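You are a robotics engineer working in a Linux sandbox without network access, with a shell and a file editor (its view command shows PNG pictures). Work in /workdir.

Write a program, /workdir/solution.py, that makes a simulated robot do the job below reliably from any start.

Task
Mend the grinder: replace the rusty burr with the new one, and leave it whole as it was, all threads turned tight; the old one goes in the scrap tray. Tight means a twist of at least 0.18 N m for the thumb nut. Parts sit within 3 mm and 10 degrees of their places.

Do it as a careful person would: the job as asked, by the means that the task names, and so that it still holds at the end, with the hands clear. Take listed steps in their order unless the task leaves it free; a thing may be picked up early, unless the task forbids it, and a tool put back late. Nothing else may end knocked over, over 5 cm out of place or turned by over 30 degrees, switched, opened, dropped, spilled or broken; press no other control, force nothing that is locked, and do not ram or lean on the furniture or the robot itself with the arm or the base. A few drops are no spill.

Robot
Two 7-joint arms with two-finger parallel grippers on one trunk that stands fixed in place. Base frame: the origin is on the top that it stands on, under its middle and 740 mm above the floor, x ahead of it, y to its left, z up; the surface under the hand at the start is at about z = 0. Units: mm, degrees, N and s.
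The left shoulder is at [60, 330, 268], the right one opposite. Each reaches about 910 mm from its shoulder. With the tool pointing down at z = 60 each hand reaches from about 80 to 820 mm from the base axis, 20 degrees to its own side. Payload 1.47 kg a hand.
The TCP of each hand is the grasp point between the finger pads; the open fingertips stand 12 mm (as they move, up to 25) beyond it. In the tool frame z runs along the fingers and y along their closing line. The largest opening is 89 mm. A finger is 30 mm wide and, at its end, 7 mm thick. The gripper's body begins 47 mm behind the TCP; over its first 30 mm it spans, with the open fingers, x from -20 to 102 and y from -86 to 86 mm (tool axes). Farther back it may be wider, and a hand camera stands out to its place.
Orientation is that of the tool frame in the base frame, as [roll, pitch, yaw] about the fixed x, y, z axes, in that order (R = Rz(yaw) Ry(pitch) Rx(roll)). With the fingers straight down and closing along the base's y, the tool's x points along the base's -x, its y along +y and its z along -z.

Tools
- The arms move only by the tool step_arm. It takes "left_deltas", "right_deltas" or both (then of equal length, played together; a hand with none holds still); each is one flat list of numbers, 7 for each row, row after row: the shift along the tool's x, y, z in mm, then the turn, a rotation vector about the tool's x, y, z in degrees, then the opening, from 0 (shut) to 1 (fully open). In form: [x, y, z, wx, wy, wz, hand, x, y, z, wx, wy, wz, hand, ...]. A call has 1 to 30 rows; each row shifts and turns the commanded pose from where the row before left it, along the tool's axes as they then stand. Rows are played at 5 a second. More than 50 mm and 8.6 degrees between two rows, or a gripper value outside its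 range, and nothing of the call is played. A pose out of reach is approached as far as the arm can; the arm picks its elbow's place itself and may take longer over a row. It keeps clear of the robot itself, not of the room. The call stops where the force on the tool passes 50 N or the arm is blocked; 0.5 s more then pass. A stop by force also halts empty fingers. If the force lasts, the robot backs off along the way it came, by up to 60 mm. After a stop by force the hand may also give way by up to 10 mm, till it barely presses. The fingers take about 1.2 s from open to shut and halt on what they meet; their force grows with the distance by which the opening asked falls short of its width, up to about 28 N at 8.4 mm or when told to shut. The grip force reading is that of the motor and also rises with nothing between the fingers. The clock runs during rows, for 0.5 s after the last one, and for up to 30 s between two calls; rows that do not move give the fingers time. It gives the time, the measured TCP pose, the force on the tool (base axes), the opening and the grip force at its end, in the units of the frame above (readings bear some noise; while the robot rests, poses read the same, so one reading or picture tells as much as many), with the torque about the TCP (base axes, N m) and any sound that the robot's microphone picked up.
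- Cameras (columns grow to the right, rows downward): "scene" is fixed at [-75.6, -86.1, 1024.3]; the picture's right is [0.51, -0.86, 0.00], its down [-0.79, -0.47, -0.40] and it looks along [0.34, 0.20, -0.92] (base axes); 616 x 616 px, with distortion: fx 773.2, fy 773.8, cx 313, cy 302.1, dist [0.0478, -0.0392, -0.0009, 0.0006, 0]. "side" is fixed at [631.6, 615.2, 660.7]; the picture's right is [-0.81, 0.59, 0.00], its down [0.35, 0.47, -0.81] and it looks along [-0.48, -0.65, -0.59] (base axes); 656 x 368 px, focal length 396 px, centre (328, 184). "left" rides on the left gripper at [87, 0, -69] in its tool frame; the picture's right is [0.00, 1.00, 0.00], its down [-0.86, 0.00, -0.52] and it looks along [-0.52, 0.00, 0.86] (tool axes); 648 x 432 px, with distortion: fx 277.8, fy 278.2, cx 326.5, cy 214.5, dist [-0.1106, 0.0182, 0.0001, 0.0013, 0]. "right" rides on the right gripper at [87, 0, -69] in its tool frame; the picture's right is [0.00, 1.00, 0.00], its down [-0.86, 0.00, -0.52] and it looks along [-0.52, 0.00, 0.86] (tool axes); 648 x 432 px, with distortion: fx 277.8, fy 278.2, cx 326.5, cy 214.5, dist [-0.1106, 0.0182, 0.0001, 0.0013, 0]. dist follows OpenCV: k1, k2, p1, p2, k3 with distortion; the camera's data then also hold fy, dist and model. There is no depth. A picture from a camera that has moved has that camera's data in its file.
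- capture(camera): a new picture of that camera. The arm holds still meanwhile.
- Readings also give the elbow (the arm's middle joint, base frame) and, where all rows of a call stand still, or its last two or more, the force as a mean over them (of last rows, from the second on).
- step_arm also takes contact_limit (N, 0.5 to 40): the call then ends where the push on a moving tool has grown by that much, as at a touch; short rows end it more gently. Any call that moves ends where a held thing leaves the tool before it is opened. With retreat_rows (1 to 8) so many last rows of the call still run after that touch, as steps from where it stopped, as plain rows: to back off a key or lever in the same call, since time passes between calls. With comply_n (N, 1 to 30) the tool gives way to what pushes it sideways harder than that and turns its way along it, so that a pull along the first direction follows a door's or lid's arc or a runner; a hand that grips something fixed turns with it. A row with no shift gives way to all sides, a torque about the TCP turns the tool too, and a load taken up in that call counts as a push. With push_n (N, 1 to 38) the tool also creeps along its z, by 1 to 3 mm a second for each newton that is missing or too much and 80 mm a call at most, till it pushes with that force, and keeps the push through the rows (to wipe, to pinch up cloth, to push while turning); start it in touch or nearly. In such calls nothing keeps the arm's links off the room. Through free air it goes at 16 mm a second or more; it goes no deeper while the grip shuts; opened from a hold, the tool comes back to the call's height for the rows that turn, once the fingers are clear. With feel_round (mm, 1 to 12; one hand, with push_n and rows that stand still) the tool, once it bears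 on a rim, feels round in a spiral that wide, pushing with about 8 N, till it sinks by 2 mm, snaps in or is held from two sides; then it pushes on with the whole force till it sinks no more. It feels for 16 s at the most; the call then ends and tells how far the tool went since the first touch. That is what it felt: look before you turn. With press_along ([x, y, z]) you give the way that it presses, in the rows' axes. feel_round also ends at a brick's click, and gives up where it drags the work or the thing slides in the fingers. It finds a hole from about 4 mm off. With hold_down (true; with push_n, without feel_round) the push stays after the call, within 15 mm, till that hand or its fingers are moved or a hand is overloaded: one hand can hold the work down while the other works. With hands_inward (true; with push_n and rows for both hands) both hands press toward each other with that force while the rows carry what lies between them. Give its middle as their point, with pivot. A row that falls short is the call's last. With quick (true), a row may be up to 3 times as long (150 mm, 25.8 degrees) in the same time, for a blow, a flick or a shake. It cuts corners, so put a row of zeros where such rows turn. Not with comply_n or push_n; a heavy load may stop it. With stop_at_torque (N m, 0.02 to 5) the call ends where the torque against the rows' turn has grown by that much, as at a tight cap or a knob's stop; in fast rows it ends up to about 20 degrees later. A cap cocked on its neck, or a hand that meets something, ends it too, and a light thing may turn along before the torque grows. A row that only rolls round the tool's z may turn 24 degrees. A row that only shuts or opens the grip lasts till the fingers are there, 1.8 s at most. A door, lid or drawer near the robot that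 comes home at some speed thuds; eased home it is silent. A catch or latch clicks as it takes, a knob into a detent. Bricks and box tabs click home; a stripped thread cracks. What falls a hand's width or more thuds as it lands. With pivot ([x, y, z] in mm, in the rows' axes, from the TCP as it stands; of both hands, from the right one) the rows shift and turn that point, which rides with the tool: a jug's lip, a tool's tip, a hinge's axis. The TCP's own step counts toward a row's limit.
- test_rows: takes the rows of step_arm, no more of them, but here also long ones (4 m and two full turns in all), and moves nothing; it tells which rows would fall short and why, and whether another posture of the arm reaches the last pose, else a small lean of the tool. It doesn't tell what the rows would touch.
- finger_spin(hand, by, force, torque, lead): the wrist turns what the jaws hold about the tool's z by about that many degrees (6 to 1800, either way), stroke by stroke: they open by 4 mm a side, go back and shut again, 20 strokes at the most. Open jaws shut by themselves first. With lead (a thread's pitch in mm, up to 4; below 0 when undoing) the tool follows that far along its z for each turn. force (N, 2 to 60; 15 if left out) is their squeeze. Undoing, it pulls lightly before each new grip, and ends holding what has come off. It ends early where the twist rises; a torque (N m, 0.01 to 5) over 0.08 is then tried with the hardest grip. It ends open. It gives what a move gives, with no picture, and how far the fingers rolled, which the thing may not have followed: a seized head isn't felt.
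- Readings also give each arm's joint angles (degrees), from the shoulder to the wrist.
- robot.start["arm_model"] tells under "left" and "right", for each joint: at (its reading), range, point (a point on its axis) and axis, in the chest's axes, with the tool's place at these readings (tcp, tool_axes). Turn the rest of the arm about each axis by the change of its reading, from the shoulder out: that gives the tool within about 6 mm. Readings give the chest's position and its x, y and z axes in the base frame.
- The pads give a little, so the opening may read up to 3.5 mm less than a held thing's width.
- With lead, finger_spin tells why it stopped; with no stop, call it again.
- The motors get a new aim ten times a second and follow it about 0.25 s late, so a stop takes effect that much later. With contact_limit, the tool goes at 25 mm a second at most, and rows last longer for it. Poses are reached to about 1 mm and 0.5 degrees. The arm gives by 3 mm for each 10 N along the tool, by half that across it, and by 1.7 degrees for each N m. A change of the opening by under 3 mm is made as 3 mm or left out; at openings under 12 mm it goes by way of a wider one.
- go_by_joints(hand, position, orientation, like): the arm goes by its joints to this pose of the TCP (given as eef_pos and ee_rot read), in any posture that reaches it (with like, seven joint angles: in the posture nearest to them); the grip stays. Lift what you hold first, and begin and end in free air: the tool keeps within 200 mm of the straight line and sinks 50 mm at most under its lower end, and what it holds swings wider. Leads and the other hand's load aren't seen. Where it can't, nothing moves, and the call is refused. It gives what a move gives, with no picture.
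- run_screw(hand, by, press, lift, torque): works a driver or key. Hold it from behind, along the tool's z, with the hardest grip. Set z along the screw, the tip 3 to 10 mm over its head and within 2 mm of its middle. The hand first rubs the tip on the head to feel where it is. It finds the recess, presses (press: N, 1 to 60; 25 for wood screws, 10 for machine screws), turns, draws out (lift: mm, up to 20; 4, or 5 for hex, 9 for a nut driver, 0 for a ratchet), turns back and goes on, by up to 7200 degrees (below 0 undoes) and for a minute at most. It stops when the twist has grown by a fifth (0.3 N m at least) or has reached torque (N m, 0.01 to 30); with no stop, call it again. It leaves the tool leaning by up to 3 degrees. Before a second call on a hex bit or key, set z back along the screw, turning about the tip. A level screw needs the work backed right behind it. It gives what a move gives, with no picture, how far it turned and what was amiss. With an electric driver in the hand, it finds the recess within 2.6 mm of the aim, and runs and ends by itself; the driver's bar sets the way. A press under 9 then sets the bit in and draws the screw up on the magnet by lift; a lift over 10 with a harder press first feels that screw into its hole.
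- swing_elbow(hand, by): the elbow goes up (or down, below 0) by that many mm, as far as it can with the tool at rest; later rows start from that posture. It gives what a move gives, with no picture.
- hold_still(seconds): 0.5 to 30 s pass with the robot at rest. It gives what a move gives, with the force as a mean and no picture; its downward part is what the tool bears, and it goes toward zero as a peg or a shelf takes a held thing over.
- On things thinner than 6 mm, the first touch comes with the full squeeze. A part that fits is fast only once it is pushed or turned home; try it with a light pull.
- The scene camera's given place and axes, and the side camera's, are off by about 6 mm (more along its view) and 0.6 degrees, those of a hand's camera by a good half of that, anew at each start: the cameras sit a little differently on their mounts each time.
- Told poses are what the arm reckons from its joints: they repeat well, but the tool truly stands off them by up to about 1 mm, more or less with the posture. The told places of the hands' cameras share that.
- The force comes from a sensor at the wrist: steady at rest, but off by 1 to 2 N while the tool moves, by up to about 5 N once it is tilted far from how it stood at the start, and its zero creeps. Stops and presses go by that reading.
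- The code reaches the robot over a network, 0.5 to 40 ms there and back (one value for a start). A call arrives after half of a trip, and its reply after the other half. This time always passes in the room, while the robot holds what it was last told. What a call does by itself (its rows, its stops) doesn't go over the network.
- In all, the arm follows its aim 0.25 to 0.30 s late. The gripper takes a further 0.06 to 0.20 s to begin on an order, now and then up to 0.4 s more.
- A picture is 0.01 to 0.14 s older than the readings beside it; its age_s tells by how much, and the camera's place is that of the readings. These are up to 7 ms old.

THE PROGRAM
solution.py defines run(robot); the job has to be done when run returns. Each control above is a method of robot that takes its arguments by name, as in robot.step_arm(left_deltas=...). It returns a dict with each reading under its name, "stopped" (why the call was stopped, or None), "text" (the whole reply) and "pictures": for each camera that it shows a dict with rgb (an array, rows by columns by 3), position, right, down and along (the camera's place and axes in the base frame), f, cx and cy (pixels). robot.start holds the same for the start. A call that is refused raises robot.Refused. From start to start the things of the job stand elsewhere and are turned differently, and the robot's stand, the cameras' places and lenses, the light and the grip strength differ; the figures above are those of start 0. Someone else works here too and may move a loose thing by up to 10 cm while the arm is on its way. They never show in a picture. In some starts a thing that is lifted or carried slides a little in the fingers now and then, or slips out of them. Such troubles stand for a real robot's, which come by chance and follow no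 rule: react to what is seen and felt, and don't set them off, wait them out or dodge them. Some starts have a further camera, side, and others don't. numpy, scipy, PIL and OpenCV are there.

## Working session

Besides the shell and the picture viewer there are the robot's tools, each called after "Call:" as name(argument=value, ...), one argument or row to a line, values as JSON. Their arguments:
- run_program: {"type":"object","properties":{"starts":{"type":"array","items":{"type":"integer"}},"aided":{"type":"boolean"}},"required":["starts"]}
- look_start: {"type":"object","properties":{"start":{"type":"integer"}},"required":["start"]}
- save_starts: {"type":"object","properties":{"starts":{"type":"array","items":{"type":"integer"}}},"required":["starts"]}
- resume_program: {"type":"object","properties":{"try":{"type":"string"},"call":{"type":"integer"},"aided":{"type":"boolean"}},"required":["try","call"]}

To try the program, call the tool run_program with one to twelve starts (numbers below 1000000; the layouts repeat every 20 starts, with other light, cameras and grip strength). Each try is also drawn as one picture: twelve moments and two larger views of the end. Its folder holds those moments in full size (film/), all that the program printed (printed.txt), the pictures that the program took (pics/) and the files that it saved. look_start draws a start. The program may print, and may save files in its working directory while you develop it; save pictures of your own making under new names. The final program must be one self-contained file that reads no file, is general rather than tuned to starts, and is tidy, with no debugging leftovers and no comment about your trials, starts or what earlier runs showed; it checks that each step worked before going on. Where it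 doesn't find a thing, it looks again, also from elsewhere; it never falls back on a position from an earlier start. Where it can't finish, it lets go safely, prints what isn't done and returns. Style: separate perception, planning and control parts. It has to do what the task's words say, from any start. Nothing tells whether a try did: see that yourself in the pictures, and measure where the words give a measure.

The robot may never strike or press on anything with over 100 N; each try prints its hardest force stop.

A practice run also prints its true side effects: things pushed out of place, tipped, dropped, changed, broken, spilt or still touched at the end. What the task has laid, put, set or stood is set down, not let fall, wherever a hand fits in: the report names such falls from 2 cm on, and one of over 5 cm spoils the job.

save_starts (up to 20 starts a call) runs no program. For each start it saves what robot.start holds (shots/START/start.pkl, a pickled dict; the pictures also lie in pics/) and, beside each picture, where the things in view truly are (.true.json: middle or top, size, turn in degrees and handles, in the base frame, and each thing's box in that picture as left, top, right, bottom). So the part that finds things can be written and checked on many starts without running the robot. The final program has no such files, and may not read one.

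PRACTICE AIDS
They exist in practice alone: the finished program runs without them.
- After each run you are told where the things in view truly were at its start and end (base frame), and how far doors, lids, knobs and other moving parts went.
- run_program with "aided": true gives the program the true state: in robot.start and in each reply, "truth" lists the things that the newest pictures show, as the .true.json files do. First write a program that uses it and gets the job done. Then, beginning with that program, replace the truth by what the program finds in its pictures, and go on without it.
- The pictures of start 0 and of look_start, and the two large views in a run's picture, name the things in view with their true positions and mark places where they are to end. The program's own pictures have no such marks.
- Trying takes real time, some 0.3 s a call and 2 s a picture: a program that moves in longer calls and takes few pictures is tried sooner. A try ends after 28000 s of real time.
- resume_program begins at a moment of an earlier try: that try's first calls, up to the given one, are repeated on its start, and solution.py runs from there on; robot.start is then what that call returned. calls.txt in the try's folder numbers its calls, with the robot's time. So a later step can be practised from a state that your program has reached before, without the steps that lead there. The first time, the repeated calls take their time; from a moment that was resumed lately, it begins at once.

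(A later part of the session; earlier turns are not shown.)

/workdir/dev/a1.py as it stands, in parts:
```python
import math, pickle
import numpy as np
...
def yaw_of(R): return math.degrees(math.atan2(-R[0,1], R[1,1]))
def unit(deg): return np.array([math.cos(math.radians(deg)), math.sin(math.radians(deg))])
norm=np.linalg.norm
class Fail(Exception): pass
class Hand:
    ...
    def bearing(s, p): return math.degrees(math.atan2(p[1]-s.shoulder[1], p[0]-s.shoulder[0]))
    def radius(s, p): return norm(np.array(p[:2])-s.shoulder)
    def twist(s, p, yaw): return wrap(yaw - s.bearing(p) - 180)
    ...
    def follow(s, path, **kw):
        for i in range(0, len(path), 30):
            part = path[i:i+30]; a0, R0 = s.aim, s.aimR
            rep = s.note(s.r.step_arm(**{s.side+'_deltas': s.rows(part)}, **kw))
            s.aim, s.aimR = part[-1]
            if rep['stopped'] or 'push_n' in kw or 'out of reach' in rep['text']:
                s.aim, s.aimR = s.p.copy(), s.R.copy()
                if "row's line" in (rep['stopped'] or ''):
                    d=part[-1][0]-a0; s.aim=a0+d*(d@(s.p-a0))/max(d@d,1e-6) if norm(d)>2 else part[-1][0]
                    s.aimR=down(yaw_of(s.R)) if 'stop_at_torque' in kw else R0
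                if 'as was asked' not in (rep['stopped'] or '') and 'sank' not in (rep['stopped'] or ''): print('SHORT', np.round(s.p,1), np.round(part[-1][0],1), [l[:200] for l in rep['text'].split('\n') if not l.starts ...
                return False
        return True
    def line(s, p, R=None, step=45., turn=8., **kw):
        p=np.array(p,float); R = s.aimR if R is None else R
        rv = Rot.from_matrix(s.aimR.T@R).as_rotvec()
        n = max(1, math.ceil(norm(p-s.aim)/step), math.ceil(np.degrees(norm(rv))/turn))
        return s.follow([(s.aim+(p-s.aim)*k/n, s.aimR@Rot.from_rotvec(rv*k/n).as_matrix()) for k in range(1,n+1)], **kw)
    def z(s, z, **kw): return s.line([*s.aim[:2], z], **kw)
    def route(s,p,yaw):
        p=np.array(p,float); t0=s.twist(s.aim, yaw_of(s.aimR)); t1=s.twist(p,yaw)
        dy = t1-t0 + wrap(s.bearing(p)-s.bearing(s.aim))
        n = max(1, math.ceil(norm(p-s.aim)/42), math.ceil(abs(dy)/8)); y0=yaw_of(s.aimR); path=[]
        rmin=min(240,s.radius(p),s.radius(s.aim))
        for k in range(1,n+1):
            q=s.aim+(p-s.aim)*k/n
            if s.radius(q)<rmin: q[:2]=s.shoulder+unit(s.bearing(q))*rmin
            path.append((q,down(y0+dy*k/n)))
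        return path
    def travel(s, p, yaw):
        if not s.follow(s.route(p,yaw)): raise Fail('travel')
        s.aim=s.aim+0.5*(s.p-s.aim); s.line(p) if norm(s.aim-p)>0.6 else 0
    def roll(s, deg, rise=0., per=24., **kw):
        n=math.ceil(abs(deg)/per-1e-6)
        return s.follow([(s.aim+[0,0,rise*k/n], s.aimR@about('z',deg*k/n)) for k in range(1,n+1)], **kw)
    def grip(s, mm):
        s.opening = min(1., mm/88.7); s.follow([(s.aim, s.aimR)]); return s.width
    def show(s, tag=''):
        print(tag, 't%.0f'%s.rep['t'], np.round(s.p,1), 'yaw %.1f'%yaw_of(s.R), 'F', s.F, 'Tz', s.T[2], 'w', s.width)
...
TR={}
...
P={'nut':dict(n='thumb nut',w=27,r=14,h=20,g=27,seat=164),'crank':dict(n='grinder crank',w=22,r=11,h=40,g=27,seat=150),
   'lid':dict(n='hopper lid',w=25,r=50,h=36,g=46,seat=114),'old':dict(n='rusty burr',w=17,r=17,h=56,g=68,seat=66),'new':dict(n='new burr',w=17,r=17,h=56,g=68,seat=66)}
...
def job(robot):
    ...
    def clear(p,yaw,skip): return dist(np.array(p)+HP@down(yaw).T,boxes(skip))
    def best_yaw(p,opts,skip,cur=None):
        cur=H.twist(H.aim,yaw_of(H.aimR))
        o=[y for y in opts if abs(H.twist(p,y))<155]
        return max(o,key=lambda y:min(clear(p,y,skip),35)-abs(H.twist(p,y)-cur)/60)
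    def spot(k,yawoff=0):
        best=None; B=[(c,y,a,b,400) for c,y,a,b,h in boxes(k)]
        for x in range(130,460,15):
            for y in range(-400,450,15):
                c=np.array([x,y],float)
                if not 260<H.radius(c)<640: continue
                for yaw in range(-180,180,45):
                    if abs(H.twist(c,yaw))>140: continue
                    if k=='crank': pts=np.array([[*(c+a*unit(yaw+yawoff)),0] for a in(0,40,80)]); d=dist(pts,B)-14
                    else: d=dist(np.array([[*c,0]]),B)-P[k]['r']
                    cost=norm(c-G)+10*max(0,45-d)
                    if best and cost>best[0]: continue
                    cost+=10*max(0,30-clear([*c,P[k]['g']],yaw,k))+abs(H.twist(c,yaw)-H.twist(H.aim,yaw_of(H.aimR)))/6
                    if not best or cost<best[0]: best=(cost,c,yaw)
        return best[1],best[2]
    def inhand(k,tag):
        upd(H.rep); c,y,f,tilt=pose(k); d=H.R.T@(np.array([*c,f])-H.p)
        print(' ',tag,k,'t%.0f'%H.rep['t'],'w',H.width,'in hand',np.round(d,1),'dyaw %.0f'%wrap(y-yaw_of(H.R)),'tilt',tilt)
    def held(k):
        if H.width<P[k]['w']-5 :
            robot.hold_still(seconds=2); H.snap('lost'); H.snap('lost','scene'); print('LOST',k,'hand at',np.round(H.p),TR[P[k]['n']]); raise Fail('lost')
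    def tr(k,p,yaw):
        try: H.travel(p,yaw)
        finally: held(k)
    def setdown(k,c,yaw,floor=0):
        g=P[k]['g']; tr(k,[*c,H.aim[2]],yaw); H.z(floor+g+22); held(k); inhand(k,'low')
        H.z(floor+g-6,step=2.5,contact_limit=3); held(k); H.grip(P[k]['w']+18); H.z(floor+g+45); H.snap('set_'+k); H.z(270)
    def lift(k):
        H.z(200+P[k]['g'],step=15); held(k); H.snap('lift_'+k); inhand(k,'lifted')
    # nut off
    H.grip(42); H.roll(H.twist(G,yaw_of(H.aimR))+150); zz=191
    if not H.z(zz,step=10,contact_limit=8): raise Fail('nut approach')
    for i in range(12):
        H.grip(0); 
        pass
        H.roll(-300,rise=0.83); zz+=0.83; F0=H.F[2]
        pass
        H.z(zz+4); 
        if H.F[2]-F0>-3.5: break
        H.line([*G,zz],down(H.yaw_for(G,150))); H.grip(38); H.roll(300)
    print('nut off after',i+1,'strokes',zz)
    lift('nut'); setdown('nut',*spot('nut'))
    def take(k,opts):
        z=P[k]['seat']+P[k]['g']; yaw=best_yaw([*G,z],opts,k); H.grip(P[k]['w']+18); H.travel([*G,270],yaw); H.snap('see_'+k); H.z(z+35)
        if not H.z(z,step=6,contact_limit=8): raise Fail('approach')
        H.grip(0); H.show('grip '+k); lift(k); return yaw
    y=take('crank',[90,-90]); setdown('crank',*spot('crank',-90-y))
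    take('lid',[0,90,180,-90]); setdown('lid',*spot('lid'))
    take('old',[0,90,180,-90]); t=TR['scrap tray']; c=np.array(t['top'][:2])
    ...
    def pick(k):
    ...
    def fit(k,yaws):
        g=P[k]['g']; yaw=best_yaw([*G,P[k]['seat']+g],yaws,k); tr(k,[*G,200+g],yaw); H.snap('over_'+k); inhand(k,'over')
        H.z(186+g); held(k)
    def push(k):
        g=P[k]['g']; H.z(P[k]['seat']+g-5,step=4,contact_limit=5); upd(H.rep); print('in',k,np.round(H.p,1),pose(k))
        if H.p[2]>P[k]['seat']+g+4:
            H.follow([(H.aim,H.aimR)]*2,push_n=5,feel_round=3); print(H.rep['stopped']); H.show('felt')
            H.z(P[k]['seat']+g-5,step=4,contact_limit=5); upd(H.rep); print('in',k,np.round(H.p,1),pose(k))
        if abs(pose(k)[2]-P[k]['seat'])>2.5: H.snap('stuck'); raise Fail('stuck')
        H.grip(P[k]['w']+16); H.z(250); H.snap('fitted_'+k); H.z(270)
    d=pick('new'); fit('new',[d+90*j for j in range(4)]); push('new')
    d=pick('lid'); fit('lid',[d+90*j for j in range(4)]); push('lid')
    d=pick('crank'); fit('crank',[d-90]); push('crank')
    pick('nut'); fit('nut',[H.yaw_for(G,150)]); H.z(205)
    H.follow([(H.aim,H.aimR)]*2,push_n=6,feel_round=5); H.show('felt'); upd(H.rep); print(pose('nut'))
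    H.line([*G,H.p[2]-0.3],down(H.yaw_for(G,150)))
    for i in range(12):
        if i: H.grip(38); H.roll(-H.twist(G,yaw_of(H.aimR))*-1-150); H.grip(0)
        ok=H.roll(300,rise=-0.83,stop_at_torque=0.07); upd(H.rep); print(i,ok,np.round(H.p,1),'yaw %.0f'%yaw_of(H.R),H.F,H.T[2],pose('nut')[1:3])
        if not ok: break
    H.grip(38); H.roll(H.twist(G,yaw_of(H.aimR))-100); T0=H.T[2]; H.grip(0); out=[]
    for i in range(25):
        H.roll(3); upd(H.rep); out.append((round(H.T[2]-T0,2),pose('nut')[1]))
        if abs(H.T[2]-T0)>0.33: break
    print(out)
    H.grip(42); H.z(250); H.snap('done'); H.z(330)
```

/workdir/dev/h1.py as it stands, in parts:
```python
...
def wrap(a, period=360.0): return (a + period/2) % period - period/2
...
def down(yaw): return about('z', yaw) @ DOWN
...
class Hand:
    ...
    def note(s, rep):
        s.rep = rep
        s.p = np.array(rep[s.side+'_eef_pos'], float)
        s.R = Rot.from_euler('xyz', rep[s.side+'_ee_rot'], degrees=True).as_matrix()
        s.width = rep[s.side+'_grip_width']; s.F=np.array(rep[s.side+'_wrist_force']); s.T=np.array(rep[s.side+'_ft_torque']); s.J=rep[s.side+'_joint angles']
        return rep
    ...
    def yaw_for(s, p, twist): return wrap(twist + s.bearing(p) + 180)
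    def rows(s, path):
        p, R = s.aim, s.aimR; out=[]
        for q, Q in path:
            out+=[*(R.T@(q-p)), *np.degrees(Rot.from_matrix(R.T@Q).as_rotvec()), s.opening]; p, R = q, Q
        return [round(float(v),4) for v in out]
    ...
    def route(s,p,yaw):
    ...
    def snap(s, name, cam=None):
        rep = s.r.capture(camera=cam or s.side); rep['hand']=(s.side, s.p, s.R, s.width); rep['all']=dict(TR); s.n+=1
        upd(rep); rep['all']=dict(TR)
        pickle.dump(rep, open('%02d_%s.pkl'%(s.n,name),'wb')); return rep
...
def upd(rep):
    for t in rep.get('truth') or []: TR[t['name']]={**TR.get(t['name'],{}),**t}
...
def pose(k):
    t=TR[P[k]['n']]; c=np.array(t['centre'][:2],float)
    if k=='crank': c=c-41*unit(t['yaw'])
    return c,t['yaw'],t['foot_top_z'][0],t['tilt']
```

View /workdir/tmp/a.png

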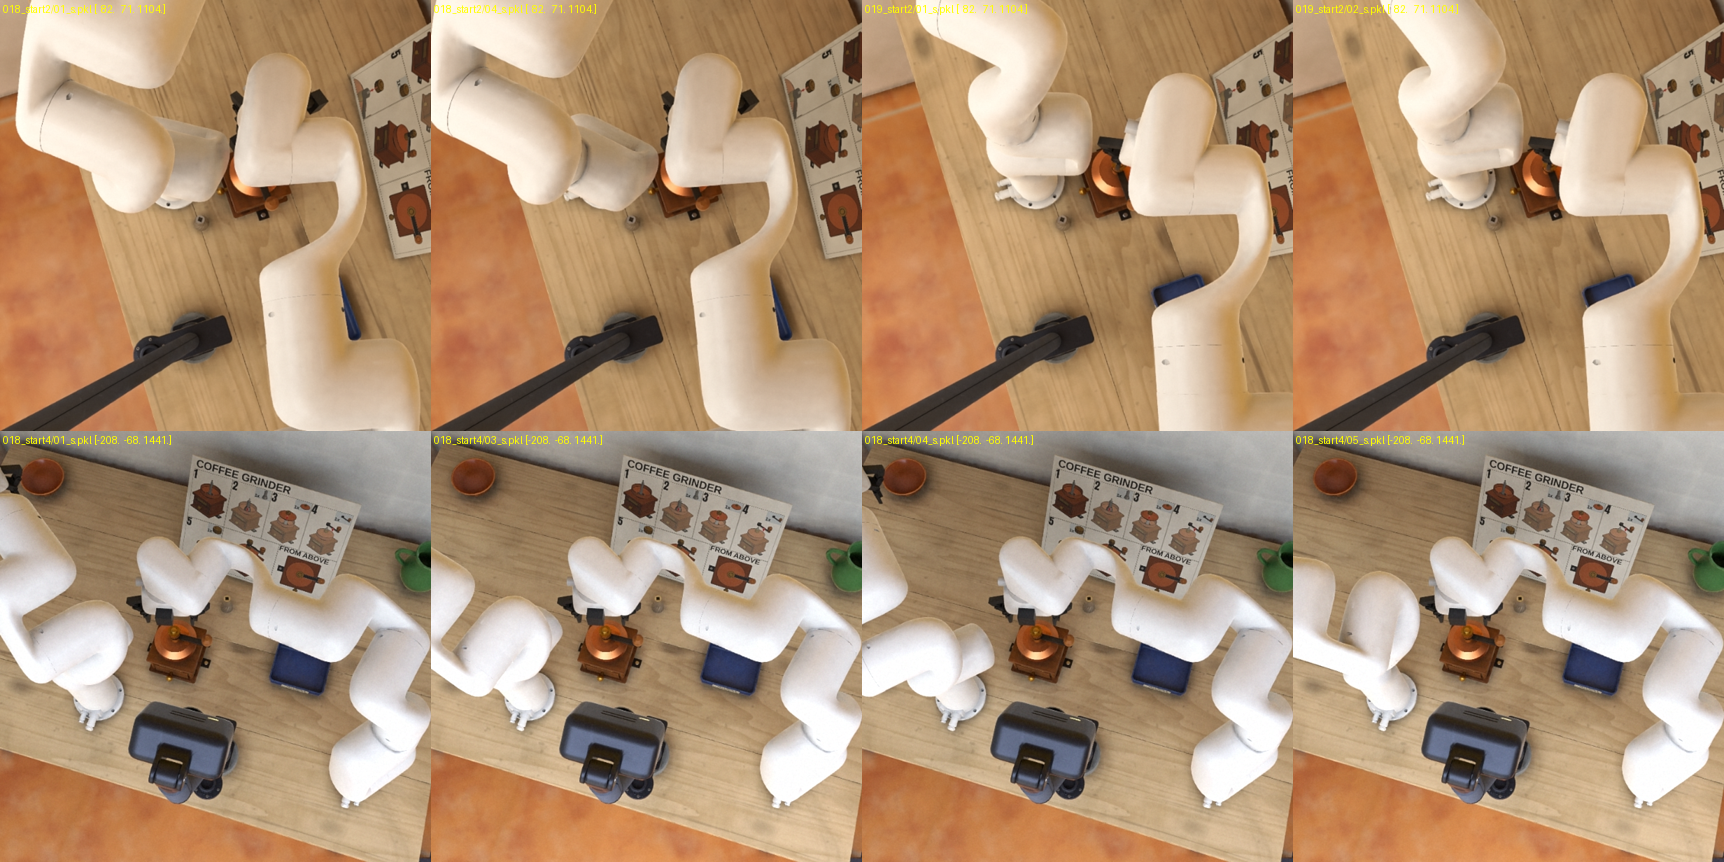

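```bash
cd /workdir; cat > dev/e14.py <<'E'
import re,time
def run(robot):
    upd(robot.start); H=Hand(robot,'right'); O=Hand(robot,'left'); G=pose('nut')[0]; B=pose('new')[0]; print(O.J)
    def scan(G,zs):
        out=[]
        for z in zs:
            for sg in(1,-1):
                path=H.route([*G,265],H.yaw_for(G,-60))[-1:]+[(np.array([*G,z]),down(H.yaw_for(G,-60)))]+[(np.array([*G,z]),down(H.yaw_for(G,-60+sg*10*k))) for k in range(1,25)]
                t=robot.test_rows(right_deltas=H.rows(path))['text']; m=re.search(r'\(row (\d+):(.{0,40})',t)
                out.append((z,-60+sg*10*(int(m.group(1))-3),m.group(2)[9:30]) if m else (z,'all'))
        print(out)
    for p,like in (([370,560,400],[85,-45,-70,100,-40,110,0]),([330,620,400],[110,-45,-90,100,-40,110,0])):
        try: O.note(robot.go_by_joints(hand='left',position=p,orientation=[180,0,wrap(O.yaw_for(p,0)+180)],like=like))
        except robot.Refused as e: print('refused',e)
        print('joints',O.J,O.rep['left_elbow'],O.rep['t']); scan(G,(265,191,134)); scan(B,(265,68)); H.snap('s','scene')
E
cat dev/h1.py dev/e14.py > solution.py
```

```text
(no output)
```

Call:
run_program(
  starts=[2,4],
  aided=true,
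)

```text
start 2: the program ran to its end; ended at 5 s after 24 calls; force stops 0; side effects: none; picture: runs/020_start2/film.png
truly, at the start (base frame, mm): new burr middle [87.0, 222.0, 28.0], turned 141.0 degrees; hopper lid middle [220.0, 270.0, 132.0], turned -90.0 degrees; grinder crank middle [220.0, 229.0, 170.0], turned -90.0 degrees; thumb nut middle [220.0, 270.0, 174.0], turned -90.0 degrees; scrap tray top [270.0, -40.0, 4.0], turned -90.0 degrees; scrap tray middle [270.0, -40.0, 14.0], turned -90.0 degrees; grinder leaflet middle [576.0, 212.0, 133.0], turned -98.0 degrees
truly, at the end (base frame, mm): new burr middle [87.0, 222.0, 28.0], turned 141.0 degrees; hopper lid middle [220.0, 270.0, 132.0], turned -90.0 degrees; grinder crank middle [220.0, 229.0, 170.0], turned -90.0 degrees; thumb nut middle [220.0, 270.0, 174.0], turned -90.0 degrees; scrap tray top [270.0, -40.0, 4.0], turned -90.0 degrees; scrap tray middle [270.0, -40.0, 14.0], turned -90.0 degrees
[-81.0, -19.9, 46.7, 101.2, 14.4, 92.8, 144.5]
joints [48.1, -40.7, -53.5, 102.6, -32.4, 102.5, 31.4] [-20.0, 483.0, 510.9] 3.3
[(265, 'all'), (265, -200, 'at its end (1 is at t'), (191, 60, 'would meet the other '), (191, -200, "would meet the robot'"), (134, 70, 'would meet the other '), (134, -200, "would meet the robot'")]
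[(265, -80, 'would meet the other '), (265, -40, 'would meet the other '), (68, -80, 'would meet the other '), (68, -40, 'would meet the other ')]
joints [54.0, -54.4, -53.4, 99.1, -44.8, 112.7, 42.1] [-35.0, 533.1, 464.1] 4.5
[(265, 'all'), (265, -200, 'at its end (1 is at t'), (191, 60, 'would meet the other '), (191, -200, "would meet the robot'"), (134, 70, 'would meet the other '), (134, -200, "would meet the robot'")]
[(265, -80, 'would meet the other '), (265, -40, 'would meet the other '), (68, -80, 'would meet the other '), (68, -40, 'would meet the other ')]

start 4: the program ran to its end; ended at 5 s after 24 calls; force stops 0; side effects: none; picture: runs/020_start4/film.png
truly, at the start (base frame, mm): new burr middle [387.0, 89.0, 28.0], turned -70.0 degrees; hopper lid middle [220.0, 170.0, 132.0], turned -90.0 degrees; grinder crank middle [220.0, 129.0, 170.0], turned -90.0 degrees; thumb nut middle [220.0, 170.0, 174.0], turned -90.0 degrees; scrap tray top [270.0, -140.0, 4.0], turned -90.0 degrees; grinder leaflet middle [570.0, 44.0, 133.0], turned -93.0 degrees
truly, at the end (base frame, mm): new burr middle [387.0, 89.0, 28.0], turned -70.0 degrees; hopper lid middle [220.0, 170.0, 132.0], turned -90.0 degrees; grinder crank middle [220.0, 129.0, 170.0], turned -90.0 degrees; thumb nut middle [220.0, 170.0, 174.0], turned -90.0 degrees; scrap tray top [270.0, -140.0, 4.0], turned -90.0 degrees; grinder leaflet middle [570.0, 44.0, 133.0], turned -93.0 degrees
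[-101.1, -16.2, 30.8, 102.9, 8.2, 91.1, 108.9]
joints [48.2, -40.9, -53.5, 102.7, -32.5, 102.5, 31.5] [-21.1, 483.9, 509.9] 3.7
[(265, 'all'), (265, -210, "would meet the robot'"), (191, 'all'), (191, -210, "would meet the robot'"), (134, 'all'), (134, -210, "would meet the robot'")]
[(265, -80, ' 7 at its end (1 is a'), (265, -40, ' 7 at its end (1 is a'), (68, -80, ' 7 at its end (1 is a'), (68, -40, ' 7 at its end (1 is a')]
joints [54.0, -54.3, -53.4, 99.3, -45.0, 112.5, 41.6] [-35.1, 532.1, 464.9] 4.8
[(265, 'all'), (265, -210, "would meet the robot'"), (191, 'all'), (191, -210, "would meet the robot'"), (134, 'all'), (134, -210, "would meet the robot'")]
[(265, -80, ' 7 at its end (1 is a'), (265, -40, ' 7 at its end (1 is a'), (68, -80, ' 7 at its end (1 is a'), (68, -40, ' 7 at its end (1 is a')]
```

```bash
cd /workdir; python - <<'E'
s=open('dev/a1.py').read()
s=s.replace("import math, pickle","import math, pickle, re")
s=s.replace("""    def route(s,p,yaw):
        p=np.array(p,float); t0=s.twist(s.aim, yaw_of(s.aimR)); t1=s.twist(p,yaw)
        dy = t1-t0 + wrap(s.bearing(p)-s.bearing(s.aim))
        n = max(1, math.ceil(norm(p-s.aim)/42), math.ceil(abs(dy)/8)); y0=yaw_of(s.aimR); path=[]
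        rmin=min(240,s.radius(p),s.radius(s.aim))
        for k in range(1,n+1):
            q=s.aim+(p-s.aim)*k/n
""","""    def good(s,path):
        k=math.ceil(len(path)/30); sub=path[::-1][::k][::-1]
        t=s.r.test_rows(**{s.side+'_deltas':s.rows(sub)})['text']; m=re.search(r'\\(row (\\d+):',t); s.why=t
        return (int(m.group(1))-1)*k if m else len(path)
    def routes(s,p,yaw):
        p=np.array(p,float); a,y0=s.aim,yaw_of(s.aimR)
        yield s.route(p,yaw)
        yield s.route(a,s.yaw_for(a,s.twist(p,yaw)))+s.route(p,yaw,a,s.yaw_for(a,s.twist(p,yaw)))
        yield s.route(p,s.yaw_for(p,s.twist(a,y0)))+s.route(p,yaw,p,s.yaw_for(p,s.twist(a,y0)))
        m=np.array([*(s.shoulder+380*unit(s.bearing((a+p)/2)*0.8)),max(a[2],p[2])]); ym=s.yaw_for(m,(s.twist(a,y0)+s.twist(p,yaw))/2)
        yield s.route(m,s.yaw_for(m,s.twist(a,y0)))+s.route(m,s.yaw_for(m,s.twist(p,yaw)),m,s.yaw_for(m,s.twist(a,y0)))+s.route(p,yaw,m,s.yaw_for(m,s.twist(p,yaw)))
    def find(s,p,yaw,low=None):
        for path in s.routes(p,yaw):
            full=path+([(np.array([*p[:2],z]),down(yaw)) for z in np.linspace(p[2],low,4)[1:]] if low else [])
            if s.good(full)==len(full): return path
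    def route(s,p,yaw,a=None,y0=None):
        if a is None: a,y0=s.aim,yaw_of(s.aimR)
        p=np.array(p,float); t0=s.twist(a, y0); t1=s.twist(p,yaw)
        dy = t1-t0 + wrap(s.bearing(p)-s.bearing(a))
        n = max(1, math.ceil(norm(p-a)/42), math.ceil(abs(dy)/8)); path=[]
        rmin=min(240,s.radius(p),s.radius(a))
        for k in range(1,n+1):
            q=a+(p-a)*k/n
""")
s=s.replace("        if not s.follow(s.route(p,yaw)): raise Fail('travel')","        path=s.find(p,yaw)\n        if not path: raise Fail('no route '+s.why[:200])\n        if not s.follow(path): raise Fail('travel')")
s=s.replace("""    H=Hand(robot,'right'); O=Hand(robot,'left')
    O.travel([*(O.shoulder+380*unit(25)),430],O.yaw_for(O.shoulder+380*unit(25),0))
    G=pose('nut')[0]; 
    H.snap('scene','scene')
    H.travel([280,-120,400],H.yaw_for([280,-120],0)); H.snap('survey')
    H.travel([*G,290],H.yaw_for(G,-135)); H.snap('survey')
    for tw in (-135,-45,45,135):
        H.line([*G,240]); H.roll(H.twist(G,yaw_of(H.aimR))-tw) if tw!=-135 else 0; H.snap('cal')
""","""    H=Hand(robot,'left'); O=Hand(robot,'right'); G=pose('nut')[0]
    if H.radius(G)<235 or H.radius(pose('new')[0])<235: H,O=O,H
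    for h in (O,H):
        p=[370,math.copysign(560,h.shoulder[1]),400]
        try: h.note(robot.go_by_joints(hand=h.side,position=p,orientation=[180,0,wrap(h.yaw_for(p,0)+180)],like=[85,-45,-70,100,-40,110,0] if h is O else [-36,-10,0,100,0,100,0])); h.aim,h.aimR=np.array(p,float),down(h.yaw_for(p,0))
        except robot.Refused as e: print('refused',e)
    H.snap('scene','scene'); O.snap('parked'); H.snap('parked'); H.grip(42)
    m=[270,math.copysign(40,H.shoulder[1]),400]; H.travel(m,H.yaw_for(m,0)); H.snap('survey')
    H.travel([*G,270],H.yaw_for(G,0)); H.snap('survey'); H.z(240)
    lim=[]
    for sg in(-1,1):
        path=[(np.array([*G,191.]),down(H.yaw_for(G,sg*10*k))) for k in range(17)]; lim.append(sg*10*(H.good(path)-2))
    lo,hi=lim; print(H.side,'twist',lim)
    for tw in np.linspace(hi,lo,4)[:]:
        H.roll(H.twist(G,yaw_of(H.aimR))-tw); H.snap('cal')
""")
s=s.replace("        return max(o,key=lambda y:min(clear(p,y,skip),35)-abs(H.twist(p,y)-cur)/60)","""        for y in sorted(o,key=lambda y:-(min(clear(p,y,skip),35)-abs(H.twist(p,y)-cur)/60)):
            if H.find([*p[:2],268],y,p[2]): return y
        raise Fail('no yaw %s %s'%(p,H.why[:200]))""")
s=s.replace("""            robot.hold_still(seconds=2); H.snap('lost'); H.snap('lost','scene'); print('LOST',k,'hand at',np.round(H.p),TR[P[k]['n']]); raise Fail('lost')""",
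"""            robot.hold_still(seconds=3); H.snap('lost'); H.snap('lost','scene'); at=H.p; H.z(270); H.grip(88); H.snap('lost'); print('LOST',k,'hand at',np.round(at),TR[P[k]['n']])
            for z,tw in((270,0),(270,100),(270,-100),(150,-100),(150,0),(150,100)):
                c=np.array(TR[P[k]['n']]['centre'][:2]); path=H.find([*c,z if norm(c-G)>170 else max(z,240)],H.yaw_for(c,tw))
                if path: H.follow(path); H.snap('lost')
            print(TR[P[k]['n']]); raise Fail('lost')""")
s=s.replace("H.grip(42); H.roll(H.twist(G,yaw_of(H.aimR))+150); zz=191","zz=191; S=hi-lo")
s=s.replace("for i in range(12):\n        H.grip(0)","for i in range(20):\n        H.grip(0)")
s=s.replace("H.roll(-300,rise=0.83); zz+=0.83; F0=H.F[2]","H.roll(-S,rise=S/360); zz+=S/360; F0=H.F[2]")
s=s.replace("H.line([*G,zz],down(H.yaw_for(G,150))); H.grip(38); H.roll(300)","H.line([*G,zz],down(H.yaw_for(G,hi))); H.grip(38); H.roll(S)")
s=s.replace("fit('nut',[H.yaw_for(G,150)])","fit('nut',[H.yaw_for(G,hi)])").replace("down(H.yaw_for(G,150)))\n    for i in range(12):","down(H.yaw_for(G,hi)))\n    for i in range(20):")
s=s.replace("H.roll(-H.twist(G,yaw_of(H.aimR))*-1-150); H.grip(0)","H.roll(H.twist(G,yaw_of(H.aimR))-hi); H.line([*G,z0-i*S/360]); H.grip(0)")
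s=s.replace("    for i in range(20):\n        if i:","    z0=H.aim[2]\n    for i in range(20):\n        if i:")
s=s.replace("ok=H.roll(300,rise=-0.83,stop_at_torque=0.07); upd(H.rep); print(i,ok,np.round(H.p,1),'yaw %.0f'%yaw_of(H.R),H.F,H.T[2],pose('nut')[1:3])","ok=H.roll(S,rise=-S/360,stop_at_torque=0.07); upd(H.rep); ok or print(i,np.round(H.p,1),H.F,H.T[2],pose('nut')[1:3])")
s=s.replace("H.roll(H.twist(G,yaw_of(H.aimR))-100)","H.roll(H.twist(G,yaw_of(H.aimR))-hi+20)").replace("out.append((round(H.T[2]-T0,2),pose('nut')[1]))","out.append((float(round(H.T[2]-T0,2)),pose('nut')[1]))")
s=s.replace("for y in range(-400,450,15)","for y in range(-400,560,15)")
# terse printing
s=s.replace("""print(' ',tag,k,'t%.0f'%H.rep['t'],'w',H.width,'in hand',np.round(d,1),'dyaw %.0f'%wrap(y-yaw_of(H.R)),'tilt',tilt)""","""print(tag[:3],k,*np.round(d-[0,0,P[k]['g']]).astype(int),'t%d'%tilt if tilt else '',end='| ')""")
s=s.replace("; H.show('grip '+k)","").replace("print('in',k,np.round(H.p,1),pose(k))","print('IN',k,pose(k)[2])").replace("print('nut off after',i+1,'strokes',zz)","print('strokes',i+1)")
s=s.replace("if 'as was asked' not in (rep['stopped'] or '') and","if 'asked' not in (rep['stopped'] or '') and")
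open('dev/a1.py','w').write(s)
E
cp dev/a1.py solution.py
```

```text
(no output)
```

Call:
run_program(
  starts=[2,4,5,7],
  aided=true,
)

```text
start 2: the program ran to its end; ended at 206 s after 168 calls; force stops 1, the hardest at 56 N; side effects: none; picture: runs/021_start2/film.png
truly, at the start (base frame, mm): new burr middle [87.0, 222.0, 28.0], turned 141.0 degrees; hopper lid middle [220.0, 270.0, 132.0], turned -90.0 degrees; grinder crank middle [220.0, 229.0, 170.0], turned -90.0 degrees; thumb nut middle [220.0, 270.0, 174.0], turned -90.0 degrees; scrap tray top [270.0, -40.0, 4.0], turned -90.0 degrees; scrap tray middle [270.0, -40.0, 14.0], turned -90.0 degrees; grinder leaflet middle [576.0, 212.0, 133.0], turned -98.0 degrees
truly, at the end (base frame, mm): new burr middle [87.0, 222.0, 28.0], turned 141.0 degrees; hopper lid middle [145.0, 80.0, 18.0], turned -90.0 degrees; grinder crank middle [285.0, 95.0, 20.0], turned -180.0 degrees; thumb nut middle [341.0, 245.0, 10.0], turned -160.0 degrees; rusty burr middle [220.0, 270.0, 94.0], turned -96.0 degrees; scrap tray top [270.0, -40.0, 4.0], turned -90.0 degrees; grounds drawer middle [205.0, 270.0, 24.0], slid to 0.0 (shut 0.0, open 60.0); grinder leaflet middle [576.0, 212.0, 133.0], turned -98.0 degrees; scrap tray middle [270.0, -40.0, 14.0], turned -90.0 degrees
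truly, parts that move: grounds drawer slides from 0 (shut) to 60 (open) mm: 0 at the start, 0 to 0 on the way, 0 at the end
right twist [-150, 50]
strokes 11
lif nut 0 0 4 | low nut 0 0 4 | lif crank -1 0 5 t4| low crank -1 0 5 t3| lif lid 0 1 0 | low lid -1 1 0 | SHORT [220.2 270.  185.8] [220.4 270.1 268. ] ['stopped in row 5 (right hand): the held thing left the tool; the commanded pose is now the measured one']
SHORT [220.  270.7 186.5] [220.2 270.  270. ] ['stops so far: 1, the hardest at 56 N', 'stopped in row 2 (right hand): the force on the tool passed its limit at 56 N (the readings are from after the stop); the commanded pose is now the measured one']
LOST old hand at [220. 270. 186.] {'name': 'rusty burr', 'centre': [220.0, 270.0, 94.0], 'size': [33.0, 33.0, 56.0], 'yaw': -96.0, 'tilt': 0, 'foot_top_z': [66.0, 122.0]}
{'name': 'rusty burr', 'centre': [220.0, 270.0, 94.0], 'size': [33.0, 33.0, 56.0], 'yaw': -96.0, 'tilt': 0, 'foot_top_z': [66.0, 122.0]}
FAILED lost

start 4: the program ran to its end; ended at 329 s after 277 calls; force stops 0; side effects: none; picture: runs/021_start4/film.png
truly, at the start (base frame, mm): new burr middle [387.0, 89.0, 28.0], turned -70.0 degrees; hopper lid middle [220.0, 170.0, 132.0], turned -90.0 degrees; grinder crank middle [220.0, 129.0, 170.0], turned -90.0 degrees; thumb nut middle [220.0, 170.0, 174.0], turned -90.0 degrees; scrap tray top [270.0, -140.0, 4.0], turned -90.0 degrees; grinder leaflet middle [570.0, 44.0, 133.0], turned -93.0 degrees
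truly, at the end (base frame, mm): new burr middle [220.0, 170.0, 94.0], turned -90.0 degrees; hopper lid middle [220.0, 170.0, 132.0], turned -90.0 degrees; grinder crank middle [220.0, 127.0, 165.0], turned -90.0 degrees; thumb nut middle [220.0, 170.0, 178.0], turned 173.0 degrees; rusty burr middle [270.0, -141.0, 32.0], turned -120.0 degrees; scrap tray top [270.0, -140.0, 4.0], turned -90.0 degrees; grounds drawer middle [205.0, 170.0, 24.0], slid to 0.0 (shut 0.0, open 60.0); grinder leaflet middle [570.0, 44.0, 133.0], turned -93.0 degrees
truly, parts that move: grounds drawer slides from 0 (shut) to 60 (open) mm: 0 at the start, 0 to 0 on the way, 0 at the end
right twist [-150, 150]
strokes 8
lif nut 0 0 4 | low nut 0 0 3 | lif crank 0 0 5 t3| low crank -1 0 4 t3| lif lid 1 0 0 | low lid 1 1 1 | lif old 1 0 1 | low old 1 1 0 | MOVED new [387.  89.] [390. 123.] hand z 270.2
MOVED new [390. 123.] [395. 179.] hand z 270.0
gri new 0 0 1 | ove new 0 0 1 | IN new 66.0
gri lid 1 1 0 | ove lid 0 0 0 | IN lid 114.0
gri crank 0 0 1 | ove crank 0 0 0 | IN crank 150.0
gri nut 0 0 0 | ove nut 1 0 0 | felt t282 [220.6 170.1 197. ] yaw 42.1 F [0.4 1.2 0.2] Tz 0.0 w 28.8
(array([220., 170.]), 148.0, 170.0, 0)
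2 [220.3 170.  194.2] [0.4 0.4 0.2] 0.02 (-107.0, 168.0)
[(0.01, -109.0), (0.01, -113.0), (0.01, -116.0), (0.01, -119.0), (-0.01, -122.0), (0.02, -125.0), (0.02, -128.0), (0.01, -131.0), (0.01, -134.0), (0.01, -137.0), (0.0, -141.0), (0.02, -143.0), (0.01, -146.0), (0.01, -154.0), (0.01, -157.0), (0.0, -160.0), (0.02, -163.0), (0.01, -166.0), (0.01, -169.0), (0.01, -172.0), (0.01, -175.0), (0.01, -178.0), (0.01, 179.0), (0.01, 176.0), (0.02, 173.0)]

start 5: the program ran to its end; ended at 397 s after 310 calls; force stops 0; side effects: none; picture: runs/021_start5/film.png
truly, at the start (base frame, mm): new burr middle [289.0, 107.0, 28.0], turned 135.0 degrees; hopper lid middle [220.0, 270.0, 132.0], turned -90.0 degrees; grinder crank middle [220.0, 229.0, 170.0], turned -90.0 degrees; thumb nut middle [220.0, 270.0, 174.0], turned -90.0 degrees; scrap tray top [270.0, -40.0, 4.0], turned -90.0 degrees; grinder leaflet middle [498.0, 150.0, 133.0], turned -96.0 degrees
truly, at the end (base frame, mm): new burr middle [220.0, 270.0, 94.0], turned -180.0 degrees; hopper lid middle [220.0, 270.0, 132.0], turned -90.0 degrees; grinder crank middle [218.0, 230.0, 170.0], turned -93.0 degrees; thumb nut middle [220.0, 270.0, 174.0], turned -56.0 degrees; rusty burr middle [271.0, -40.0, 32.0], turned -120.0 degrees; scrap tray top [270.0, -40.0, 4.0], turned -90.0 degrees; grounds drawer middle [205.0, 270.0, 24.0], slid to 0.0 (shut 0.0, open 60.0); grinder leaflet middle [498.0, 150.0, 133.0], turned -96.0 degrees; scrap tray middle [270.0, -40.0, 14.0], turned -90.0 degrees
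truly, parts that move: grounds drawer slides from 0 (shut) to 60 (open) mm: 0 at the start, 0 to 0 on the way, 0 at the end
right twist [-150, 50]
strokes 11
lif nut 0 0 4 | low nut 1 0 4 | lif crank -1 0 10 t7| low crank -2 0 10 t7| lif lid 0 0 0 | low lid -1 0 0 | lif old 0 -1 1 | low old 1 -1 0 | gri new -1 0 0 | ove new -1 0 0 | IN new 66.0
gri lid 0 0 0 | ove lid -1 -1 0 | IN lid 114.0
gri crank -1 1 0 | ove crank -1 0 0 | IN crank 159.0
stopped in row 2 (right hand): it sank and bears again, or is held from two sides; the commanded pose is now the measured one
felt t268 [220.7 270.  176.8] yaw -90.6 F [0.4 0.6 0.1] Tz 0.01 w 22.0
IN crank 149.0
gri nut 0 -1 0 | ove nut 0 -1 0 | felt t292 [220.2 269.8 196.9] yaw -58.4 F [0.2 1.1 0.4] Tz -0.01 w 27.3
(array([220., 270.]), -60.0, 170.0, 0)
10 [219.7 269.6 187. ] [-1.2  0.2  1.3] -0.29 (-56.0, 164.0)
[(0.28, -56.0), (0.21, -56.0), (0.21, -56.0), (0.16, -56.0), (0.1, -56.0), (0.08, -56.0), (0.03, -56.0), (-0.04, -56.0), (0.4, -56.0)]

start 7: the program ran to its end; ended at 339 s after 266 calls; force stops 0; side effects: none; picture: runs/021_start7/film.png
truly, at the start (base frame, mm): new burr middle [342.0, -24.0, 28.0], turned -63.0 degrees; hopper lid middle [270.0, 70.0, 132.0], turned -90.0 degrees; grinder crank middle [270.0, 29.0, 170.0], turned -90.0 degrees; thumb nut middle [270.0, 70.0, 174.0], turned -90.0 degrees; scrap tray top [320.0, -240.0, 4.0], turned -90.0 degrees; grinder leaflet middle [541.0, 113.0, 133.0], turned -100.0 degrees; grounds drawer middle [255.0, 70.0, 24.0], slid to 0.0 (shut 0.0, open 60.0); scrap tray middle [320.0, -240.0, 14.0], turned -90.0 degrees
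truly, at the end (base frame, mm): new burr middle [270.0, 70.0, 94.0], turned -90.0 degrees; hopper lid middle [269.0, 70.0, 132.0], turned -90.0 degrees; grinder crank middle [270.0, 27.0, 166.0], turned -90.0 degrees; thumb nut middle [270.0, 70.0, 179.0], turned 4.0 degrees; rusty burr middle [321.0, -240.0, 32.0], turned -90.0 degrees; scrap tray top [320.0, -240.0, 4.0], turned -90.0 degrees; grounds drawer middle [255.0, 70.0, 24.0], slid to 0.0 (shut 0.0, open 60.0); grinder leaflet middle [541.0, 113.0, 133.0], turned -100.0 degrees
truly, parts that move: grounds drawer slides from 0 (shut) to 60 (open) mm: 0 at the start, 0 to 0 on the way, 0 at the end
left twist [-150, 150]
strokes 8
lif nut 0 0 3 | low nut 0 1 4 | lif crank -1 0 11 t8| low crank -1 0 12 t8| lif lid 0 0 0 | low lid 0 0 0 | lif old 0 1 1 t1| low old 0 0 1 t1| gri new 0 0 0 | ove new 0 0 0 t1| IN new 66.0
gri lid -1 0 0 | ove lid -1 0 0 | IN lid 142.0
SHORT [268.8  71.2 159.7] [270.   70.  188.1] ['the left tool went since the first touch: [-0.9, 1.1, -0.5]']
None
felt t252 [268.8  71.2 159.7] yaw -89.9 F [2.1 0.4 3.2] Tz 0.08 w 24.8
IN lid 114.0
gri crank 2 0 0 | ove crank 1 0 0 t1| IN crank 150.0
gri nut -2 1 1 | ove nut -2 0 1 | felt t298 [269.5  71.6 198.2] yaw -81.5 F [0.3 0.  1. ] Tz 0.02 w 26.8
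(array([270.,  70.]), 144.0, 170.0, 0)
1 [269.7  70.  196.1] [-0.4  0.1  0.2] -0.02 (83.0, 169.0)
[(0.02, 76.0), (0.02, 73.0), (0.03, 70.0), (0.02, 67.0), (0.03, 64.0), (0.02, 61.0), (0.02, 58.0), (0.02, 55.0), (0.02, 52.0), (0.02, 49.0), (0.02, 46.0), (0.01, 43.0), (0.02, 40.0), (0.02, 37.0), (0.03, 34.0), (0.03, 31.0), (0.03, 28.0), (0.03, 25.0), (0.03, 22.0), (0.02, 19.0), (0.03, 16.0), (0.03, 13.0), (0.02, 10.0), (0.03, 7.0), (0.02, 4.0)]
```

```bash
cd /workdir; python - <<'E'
s=open('dev/a1.py').read()
open('dev/h1.py','w').write(s[:s.index('def run(robot):')])
E
cat > dev/e15.py <<'E'
def run(robot):
    upd(robot.start); H=Hand(robot,'left'); O=Hand(robot,'right'); G=pose('nut')[0]
    p=[370,-560,400]; robot.go_by_joints(hand='right',position=p,orientation=[180,0,wrap(O.yaw_for(p,0)+180)],like=[85,-45,-70,100,-40,110,0])
    def e(tag): upd(H.rep); print(tag,'aim',np.round(H.aim[2],1),'err',np.round(H.p-H.aim,1),'F',H.F,'T',H.T[2],'w',H.width,pose('nut')[1:3])
    H.travel([*G,260],H.yaw_for(G,-135)); H.grip(42); e('a')
    H.roll(-270,rise=5); e('rise5'); H.roll(270,rise=-5); e('back'); H.z(191,step=10)
    for rise in (0,0.75,0.75):
        H.grip(0); e('shut'); H.roll(-270,rise=rise); e('turned'); H.grip(38); e('open'); H.roll(270)
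    H.roll(-270)
    for i in range(3):
        H.grip(0); H.roll(260,rise=-0.75); e('turned'); H.grip(38); e('open'); H.roll(-260)
    H.grip(0); 
    if H.width>27.3: H.grip(38); H.roll(22); H.grip(0)
    out=[]
    for i in range(45):
        H.roll(2); upd(H.rep); out.append('%.2f/%d/%.0f'%(H.T[2],pose('nut')[1],H.width)+('!' if 'heard' in H.rep['text'] else ''))
    print(*out); H.grip(38); e('open'); H.grip(0); out=[]
    for i in range(20):
        H.roll(-2); upd(H.rep); out.append('%.2f/%d/%.0f'%(H.T[2],pose('nut')[1],H.width))
    print(*out); H.grip(38); H.z(260)
E
cat dev/h1.py dev/e15.py > solution.py
```

```text
(no output)
```

Call:
run_program(
  starts=[7],
  aided=true,
)

```text
start 7: the program ran to its end; ended at 127 s after 105 calls; force stops 0; side effects: none; picture: runs/022_start7/film.png
truly, at the start (base frame, mm): new burr middle [342.0, -24.0, 28.0], turned -63.0 degrees; hopper lid middle [270.0, 70.0, 132.0], turned -90.0 degrees; grinder crank middle [270.0, 29.0, 170.0], turned -90.0 degrees; thumb nut middle [270.0, 70.0, 174.0], turned -90.0 degrees; scrap tray top [320.0, -240.0, 4.0], turned -90.0 degrees; grinder leaflet middle [541.0, 113.0, 133.0], turned -100.0 degrees; grounds drawer middle [255.0, 70.0, 24.0], slid to 0.0 (shut 0.0, open 60.0); scrap tray middle [320.0, -240.0, 14.0], turned -90.0 degrees
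truly, at the end (base frame, mm): new burr middle [342.0, -24.0, 28.0], turned -63.0 degrees; hopper lid middle [270.0, 70.0, 132.0], turned -90.0 degrees; grinder crank middle [270.0, 30.0, 170.0], turned -90.0 degrees; thumb nut middle [270.0, 70.0, 174.0], turned -80.0 degrees; scrap tray top [320.0, -240.0, 4.0], turned -90.0 degrees; grounds drawer middle [255.0, 70.0, 24.0], slid to 0.0 (shut 0.0, open 60.0); grinder leaflet middle [541.0, 113.0, 133.0], turned -100.0 degrees; scrap tray middle [320.0, -240.0, 14.0], turned -90.0 degrees
truly, parts that move: grounds drawer slides from 0 (shut) to 60 (open) mm: 0 at the start, 0 to 0 on the way, 0 at the end
a aim 259.9 err [-0.3 -0.1 -0.1] F [0.3 0.  0. ] T 0.01 w 41.5 (-90.0, 164.0)
rise5 aim 264.9 err [-0.2 -0.4  0.3] F [ 0.   0.  -0.2] T 0.01 w 41.5 (-90.0, 164.0)
back aim 259.9 err [ 0.3  0.2 -0.7] F [ 0.2  0.1 -0.4] T -0.02 w 41.5 (-90.0, 164.0)
shut aim 191.0 err [0.  0.  0.8] F [ 0.3 -0.1  0.1] T 0.08 w 28.1 (-90.0, 164.0)
turned aim 191.0 err [0.2 0.  1.7] F [-0.2  0.4  2.2] T -0.03 w 27.1 (175.0, 165.0)
open aim 191.0 err [0.3 0.1 0.9] F [ 0.2 -0.2 -0.1] T 0.0 w 38.4 (175.0, 165.0)
shut aim 191.0 err [-0.3  0.1  0.3] F [0.5 1.3 0.5] T -0.01 w 27.1 (174.0, 165.0)
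turned aim 191.8 err [0.3 0.4 0.3] F [ 1.2 -1.9 -0.9] T 0.02 w 27.1 (85.0, 165.0)
open aim 191.8 err [0.3 0.3 1.2] F [-0.1  0.1 -0.3] T 0.0 w 38.4 (85.0, 165.0)
shut aim 191.8 err [-0.2  0.   0.8] F [-0.3 -0.6 -0.1] T -0.02 w 27.1 (84.0, 165.0)
turned aim 192.5 err [0.4 0.3 0.9] F [ 2.5 -2.1 -4.1] T -0.02 w 27.1 (-5.0, 166.0)
open aim 192.5 err [ 0.2 -0.1  1.3] F [0.1 0.1 0. ] T 0.0 w 38.4 (-5.0, 166.0)
turned aim 191.8 err [0.  0.  1.8] F [ 0.7 -1.8  0. ] T -0.02 w 26.8 (94.0, 165.0)
open aim 191.8 err [0.  0.  1.8] F [0.2 0.2 0.1] T 0.0 w 38.4 (94.0, 165.0)
turned aim 191.0 err [ 0.7 -0.1  1. ] F [0.3 1.3 0.7] T 0.02 w 28.3 (-166.0, 165.0)
open aim 191.0 err [ 0.6 -0.1  0.9] F [ 0.   0.  -0.3] T 0.0 w 37.6 (-166.0, 165.0)
turned aim 190.2 err [ 0.4 -0.1  0.8] F [0.1 1.  0.7] T 0.03 w 29.2 (-66.0, 164.0)
open aim 190.2 err [0.4 0.  0.8] F [0.1 0.2 0.2] T 0.0 w 38.4 (-66.0, 164.0)
0.04/-68/28 0.05/-70/28 0.05/-72/28 0.08/-74/28 0.09/-76/28 0.09/-78/28 0.11/-80/28 0.12/-82/28 0.16/-84/28 0.18/-86/28 0.21/-88/28 0.24/-90/28 0.14/-92/28 0.23/-94/28 0.27/-95/28 0.37/-97/28 0.33/-99/28 0.43/-100/28 0.44/-100/28 0.38/-101/29 0.36/-101/29 0.35/-101/29 0.30/-101/29 0.28/-101/29 0.27/-101/29 0.25/-101/29 0.21/-101/29 0.20/-101/29 0.12/-101/29 0.13/-101/29 0.11/-101/29 0.06/-101/28 0.05/-101/28 0.01/-101/28 -0.05/-101/28 0.17/-101/27 0.40/-101/27 0.53/-102/27 0.50/-104/27 0.60/-105/27 0.62/-107/27 0.51/-108/28 0.43/-109/28 0.48/-109/28 0.46/-109/28
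open aim 190.2 err [0.3 0.2 0.1] F [ 0.3 -0.1 -0.1] T 0.0 w 38.4 (-109.0, 164.0)
-0.02/-109/28 0.03/-109/28 0.12/-109/28 -0.19/-109/27 -0.37/-109/27 -0.51/-109/27 -0.45/-107/27 -0.35/-105/27 -0.47/-103/27 -0.43/-101/27 -0.30/-99/27 -0.31/-97/27 -0.29/-95/27 -0.23/-93/27 -0.18/-91/27 -0.15/-89/27 -0.12/-87/27 -0.13/-84/27 -0.01/-82/27 -0.05/-80/27
```

```bash
cd /workdir; python - <<'E'
s=open('dev/a1.py').read()
a=s.index("    def setdown(k,c,yaw,floor=0):"); b=s.index("    def lift(k):")
s=s[:a]+'''    rng=np.random.default_rng()
    def setdown(k,c,yaw,floor=0):
        g=P[k]['g']; d=(c-G)/norm(c-G); u=rng.uniform(15,230); far=min(u,115 if k!='lid' else 140)
        q=G+d*far; z=186+g-max(0,u-far)*1.3
        if k=='nut': z+=0
        y0=yaw_of(H.aimR); H.z(186+g)
        if u>far: H.line([*q,186+g]); H.z(z); H.grip(P[k]['w']+9)
        else:
            n=max(2,int(far/25)); path=[(np.array([*(G+d*(far+20)*j/n),186+g]),H.aimR) for j in range(1,n+1)]
            H.opening=(P[k]['w']+9)/88.7 if 0 else H.opening
            r=H.rows(path); 
            for j in range(max(0,n-2),n): r[7*j+6]=(P[k]['w']+9)/88.7
            H.opening=(P[k]['w']+9)/88.7; H.note(robot.step_arm(**{H.side+'_deltas':r})); H.aim=path[-1][0]
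        robot.hold_still(seconds=3); H.z(270); H.grip(60); H.snap('lost'); H.snap('lost','scene'); t=TR[P[k]['n']]; c=np.array(t['centre'][:2])
        print('DROP',k,'u%.0f'%u,'->',c-G,'r%.0f'%norm(c-G),'rolled %.0f'%norm(c-q),'z',t['centre'][2],'tilt',t['tilt'])
        tw0=rng.uniform(-130,30)
        for z,tw in((270,tw0),(140,tw0),(140,tw0+100)):
            path=H.find([*c,z if norm(c-G)>170 else max(z,235)],H.yaw_for(c,tw))
            if path: H.follow(path); H.snap('lost_'+k)
        H.z(270)
        if norm(c-G)<45 and k!='old': raise Fail('on grinder')
'''+s[b:]
a=s.index("    d=pick('new'); fit(")
s=s[:a]+'''    pick('new'); c=pose('new')[0]; H.travel([*G,268],H.yaw_for(G,0)); setdown('new',c,0)
'''
s=s.replace("print(tag[:3],k,*np.round","0 and print(tag[:3],k,*np.round")
s=s.replace("H.snap('scene','scene'); O.snap('parked'); H.snap('parked');","H.snap('scene','scene');").replace("H.snap('see_'+k); ","").replace("H.snap('lift_'+k); ","")
open('dev/a2.py','w').write(s)
E
cp dev/a2.py solution.py
```

```text
(no output)
```

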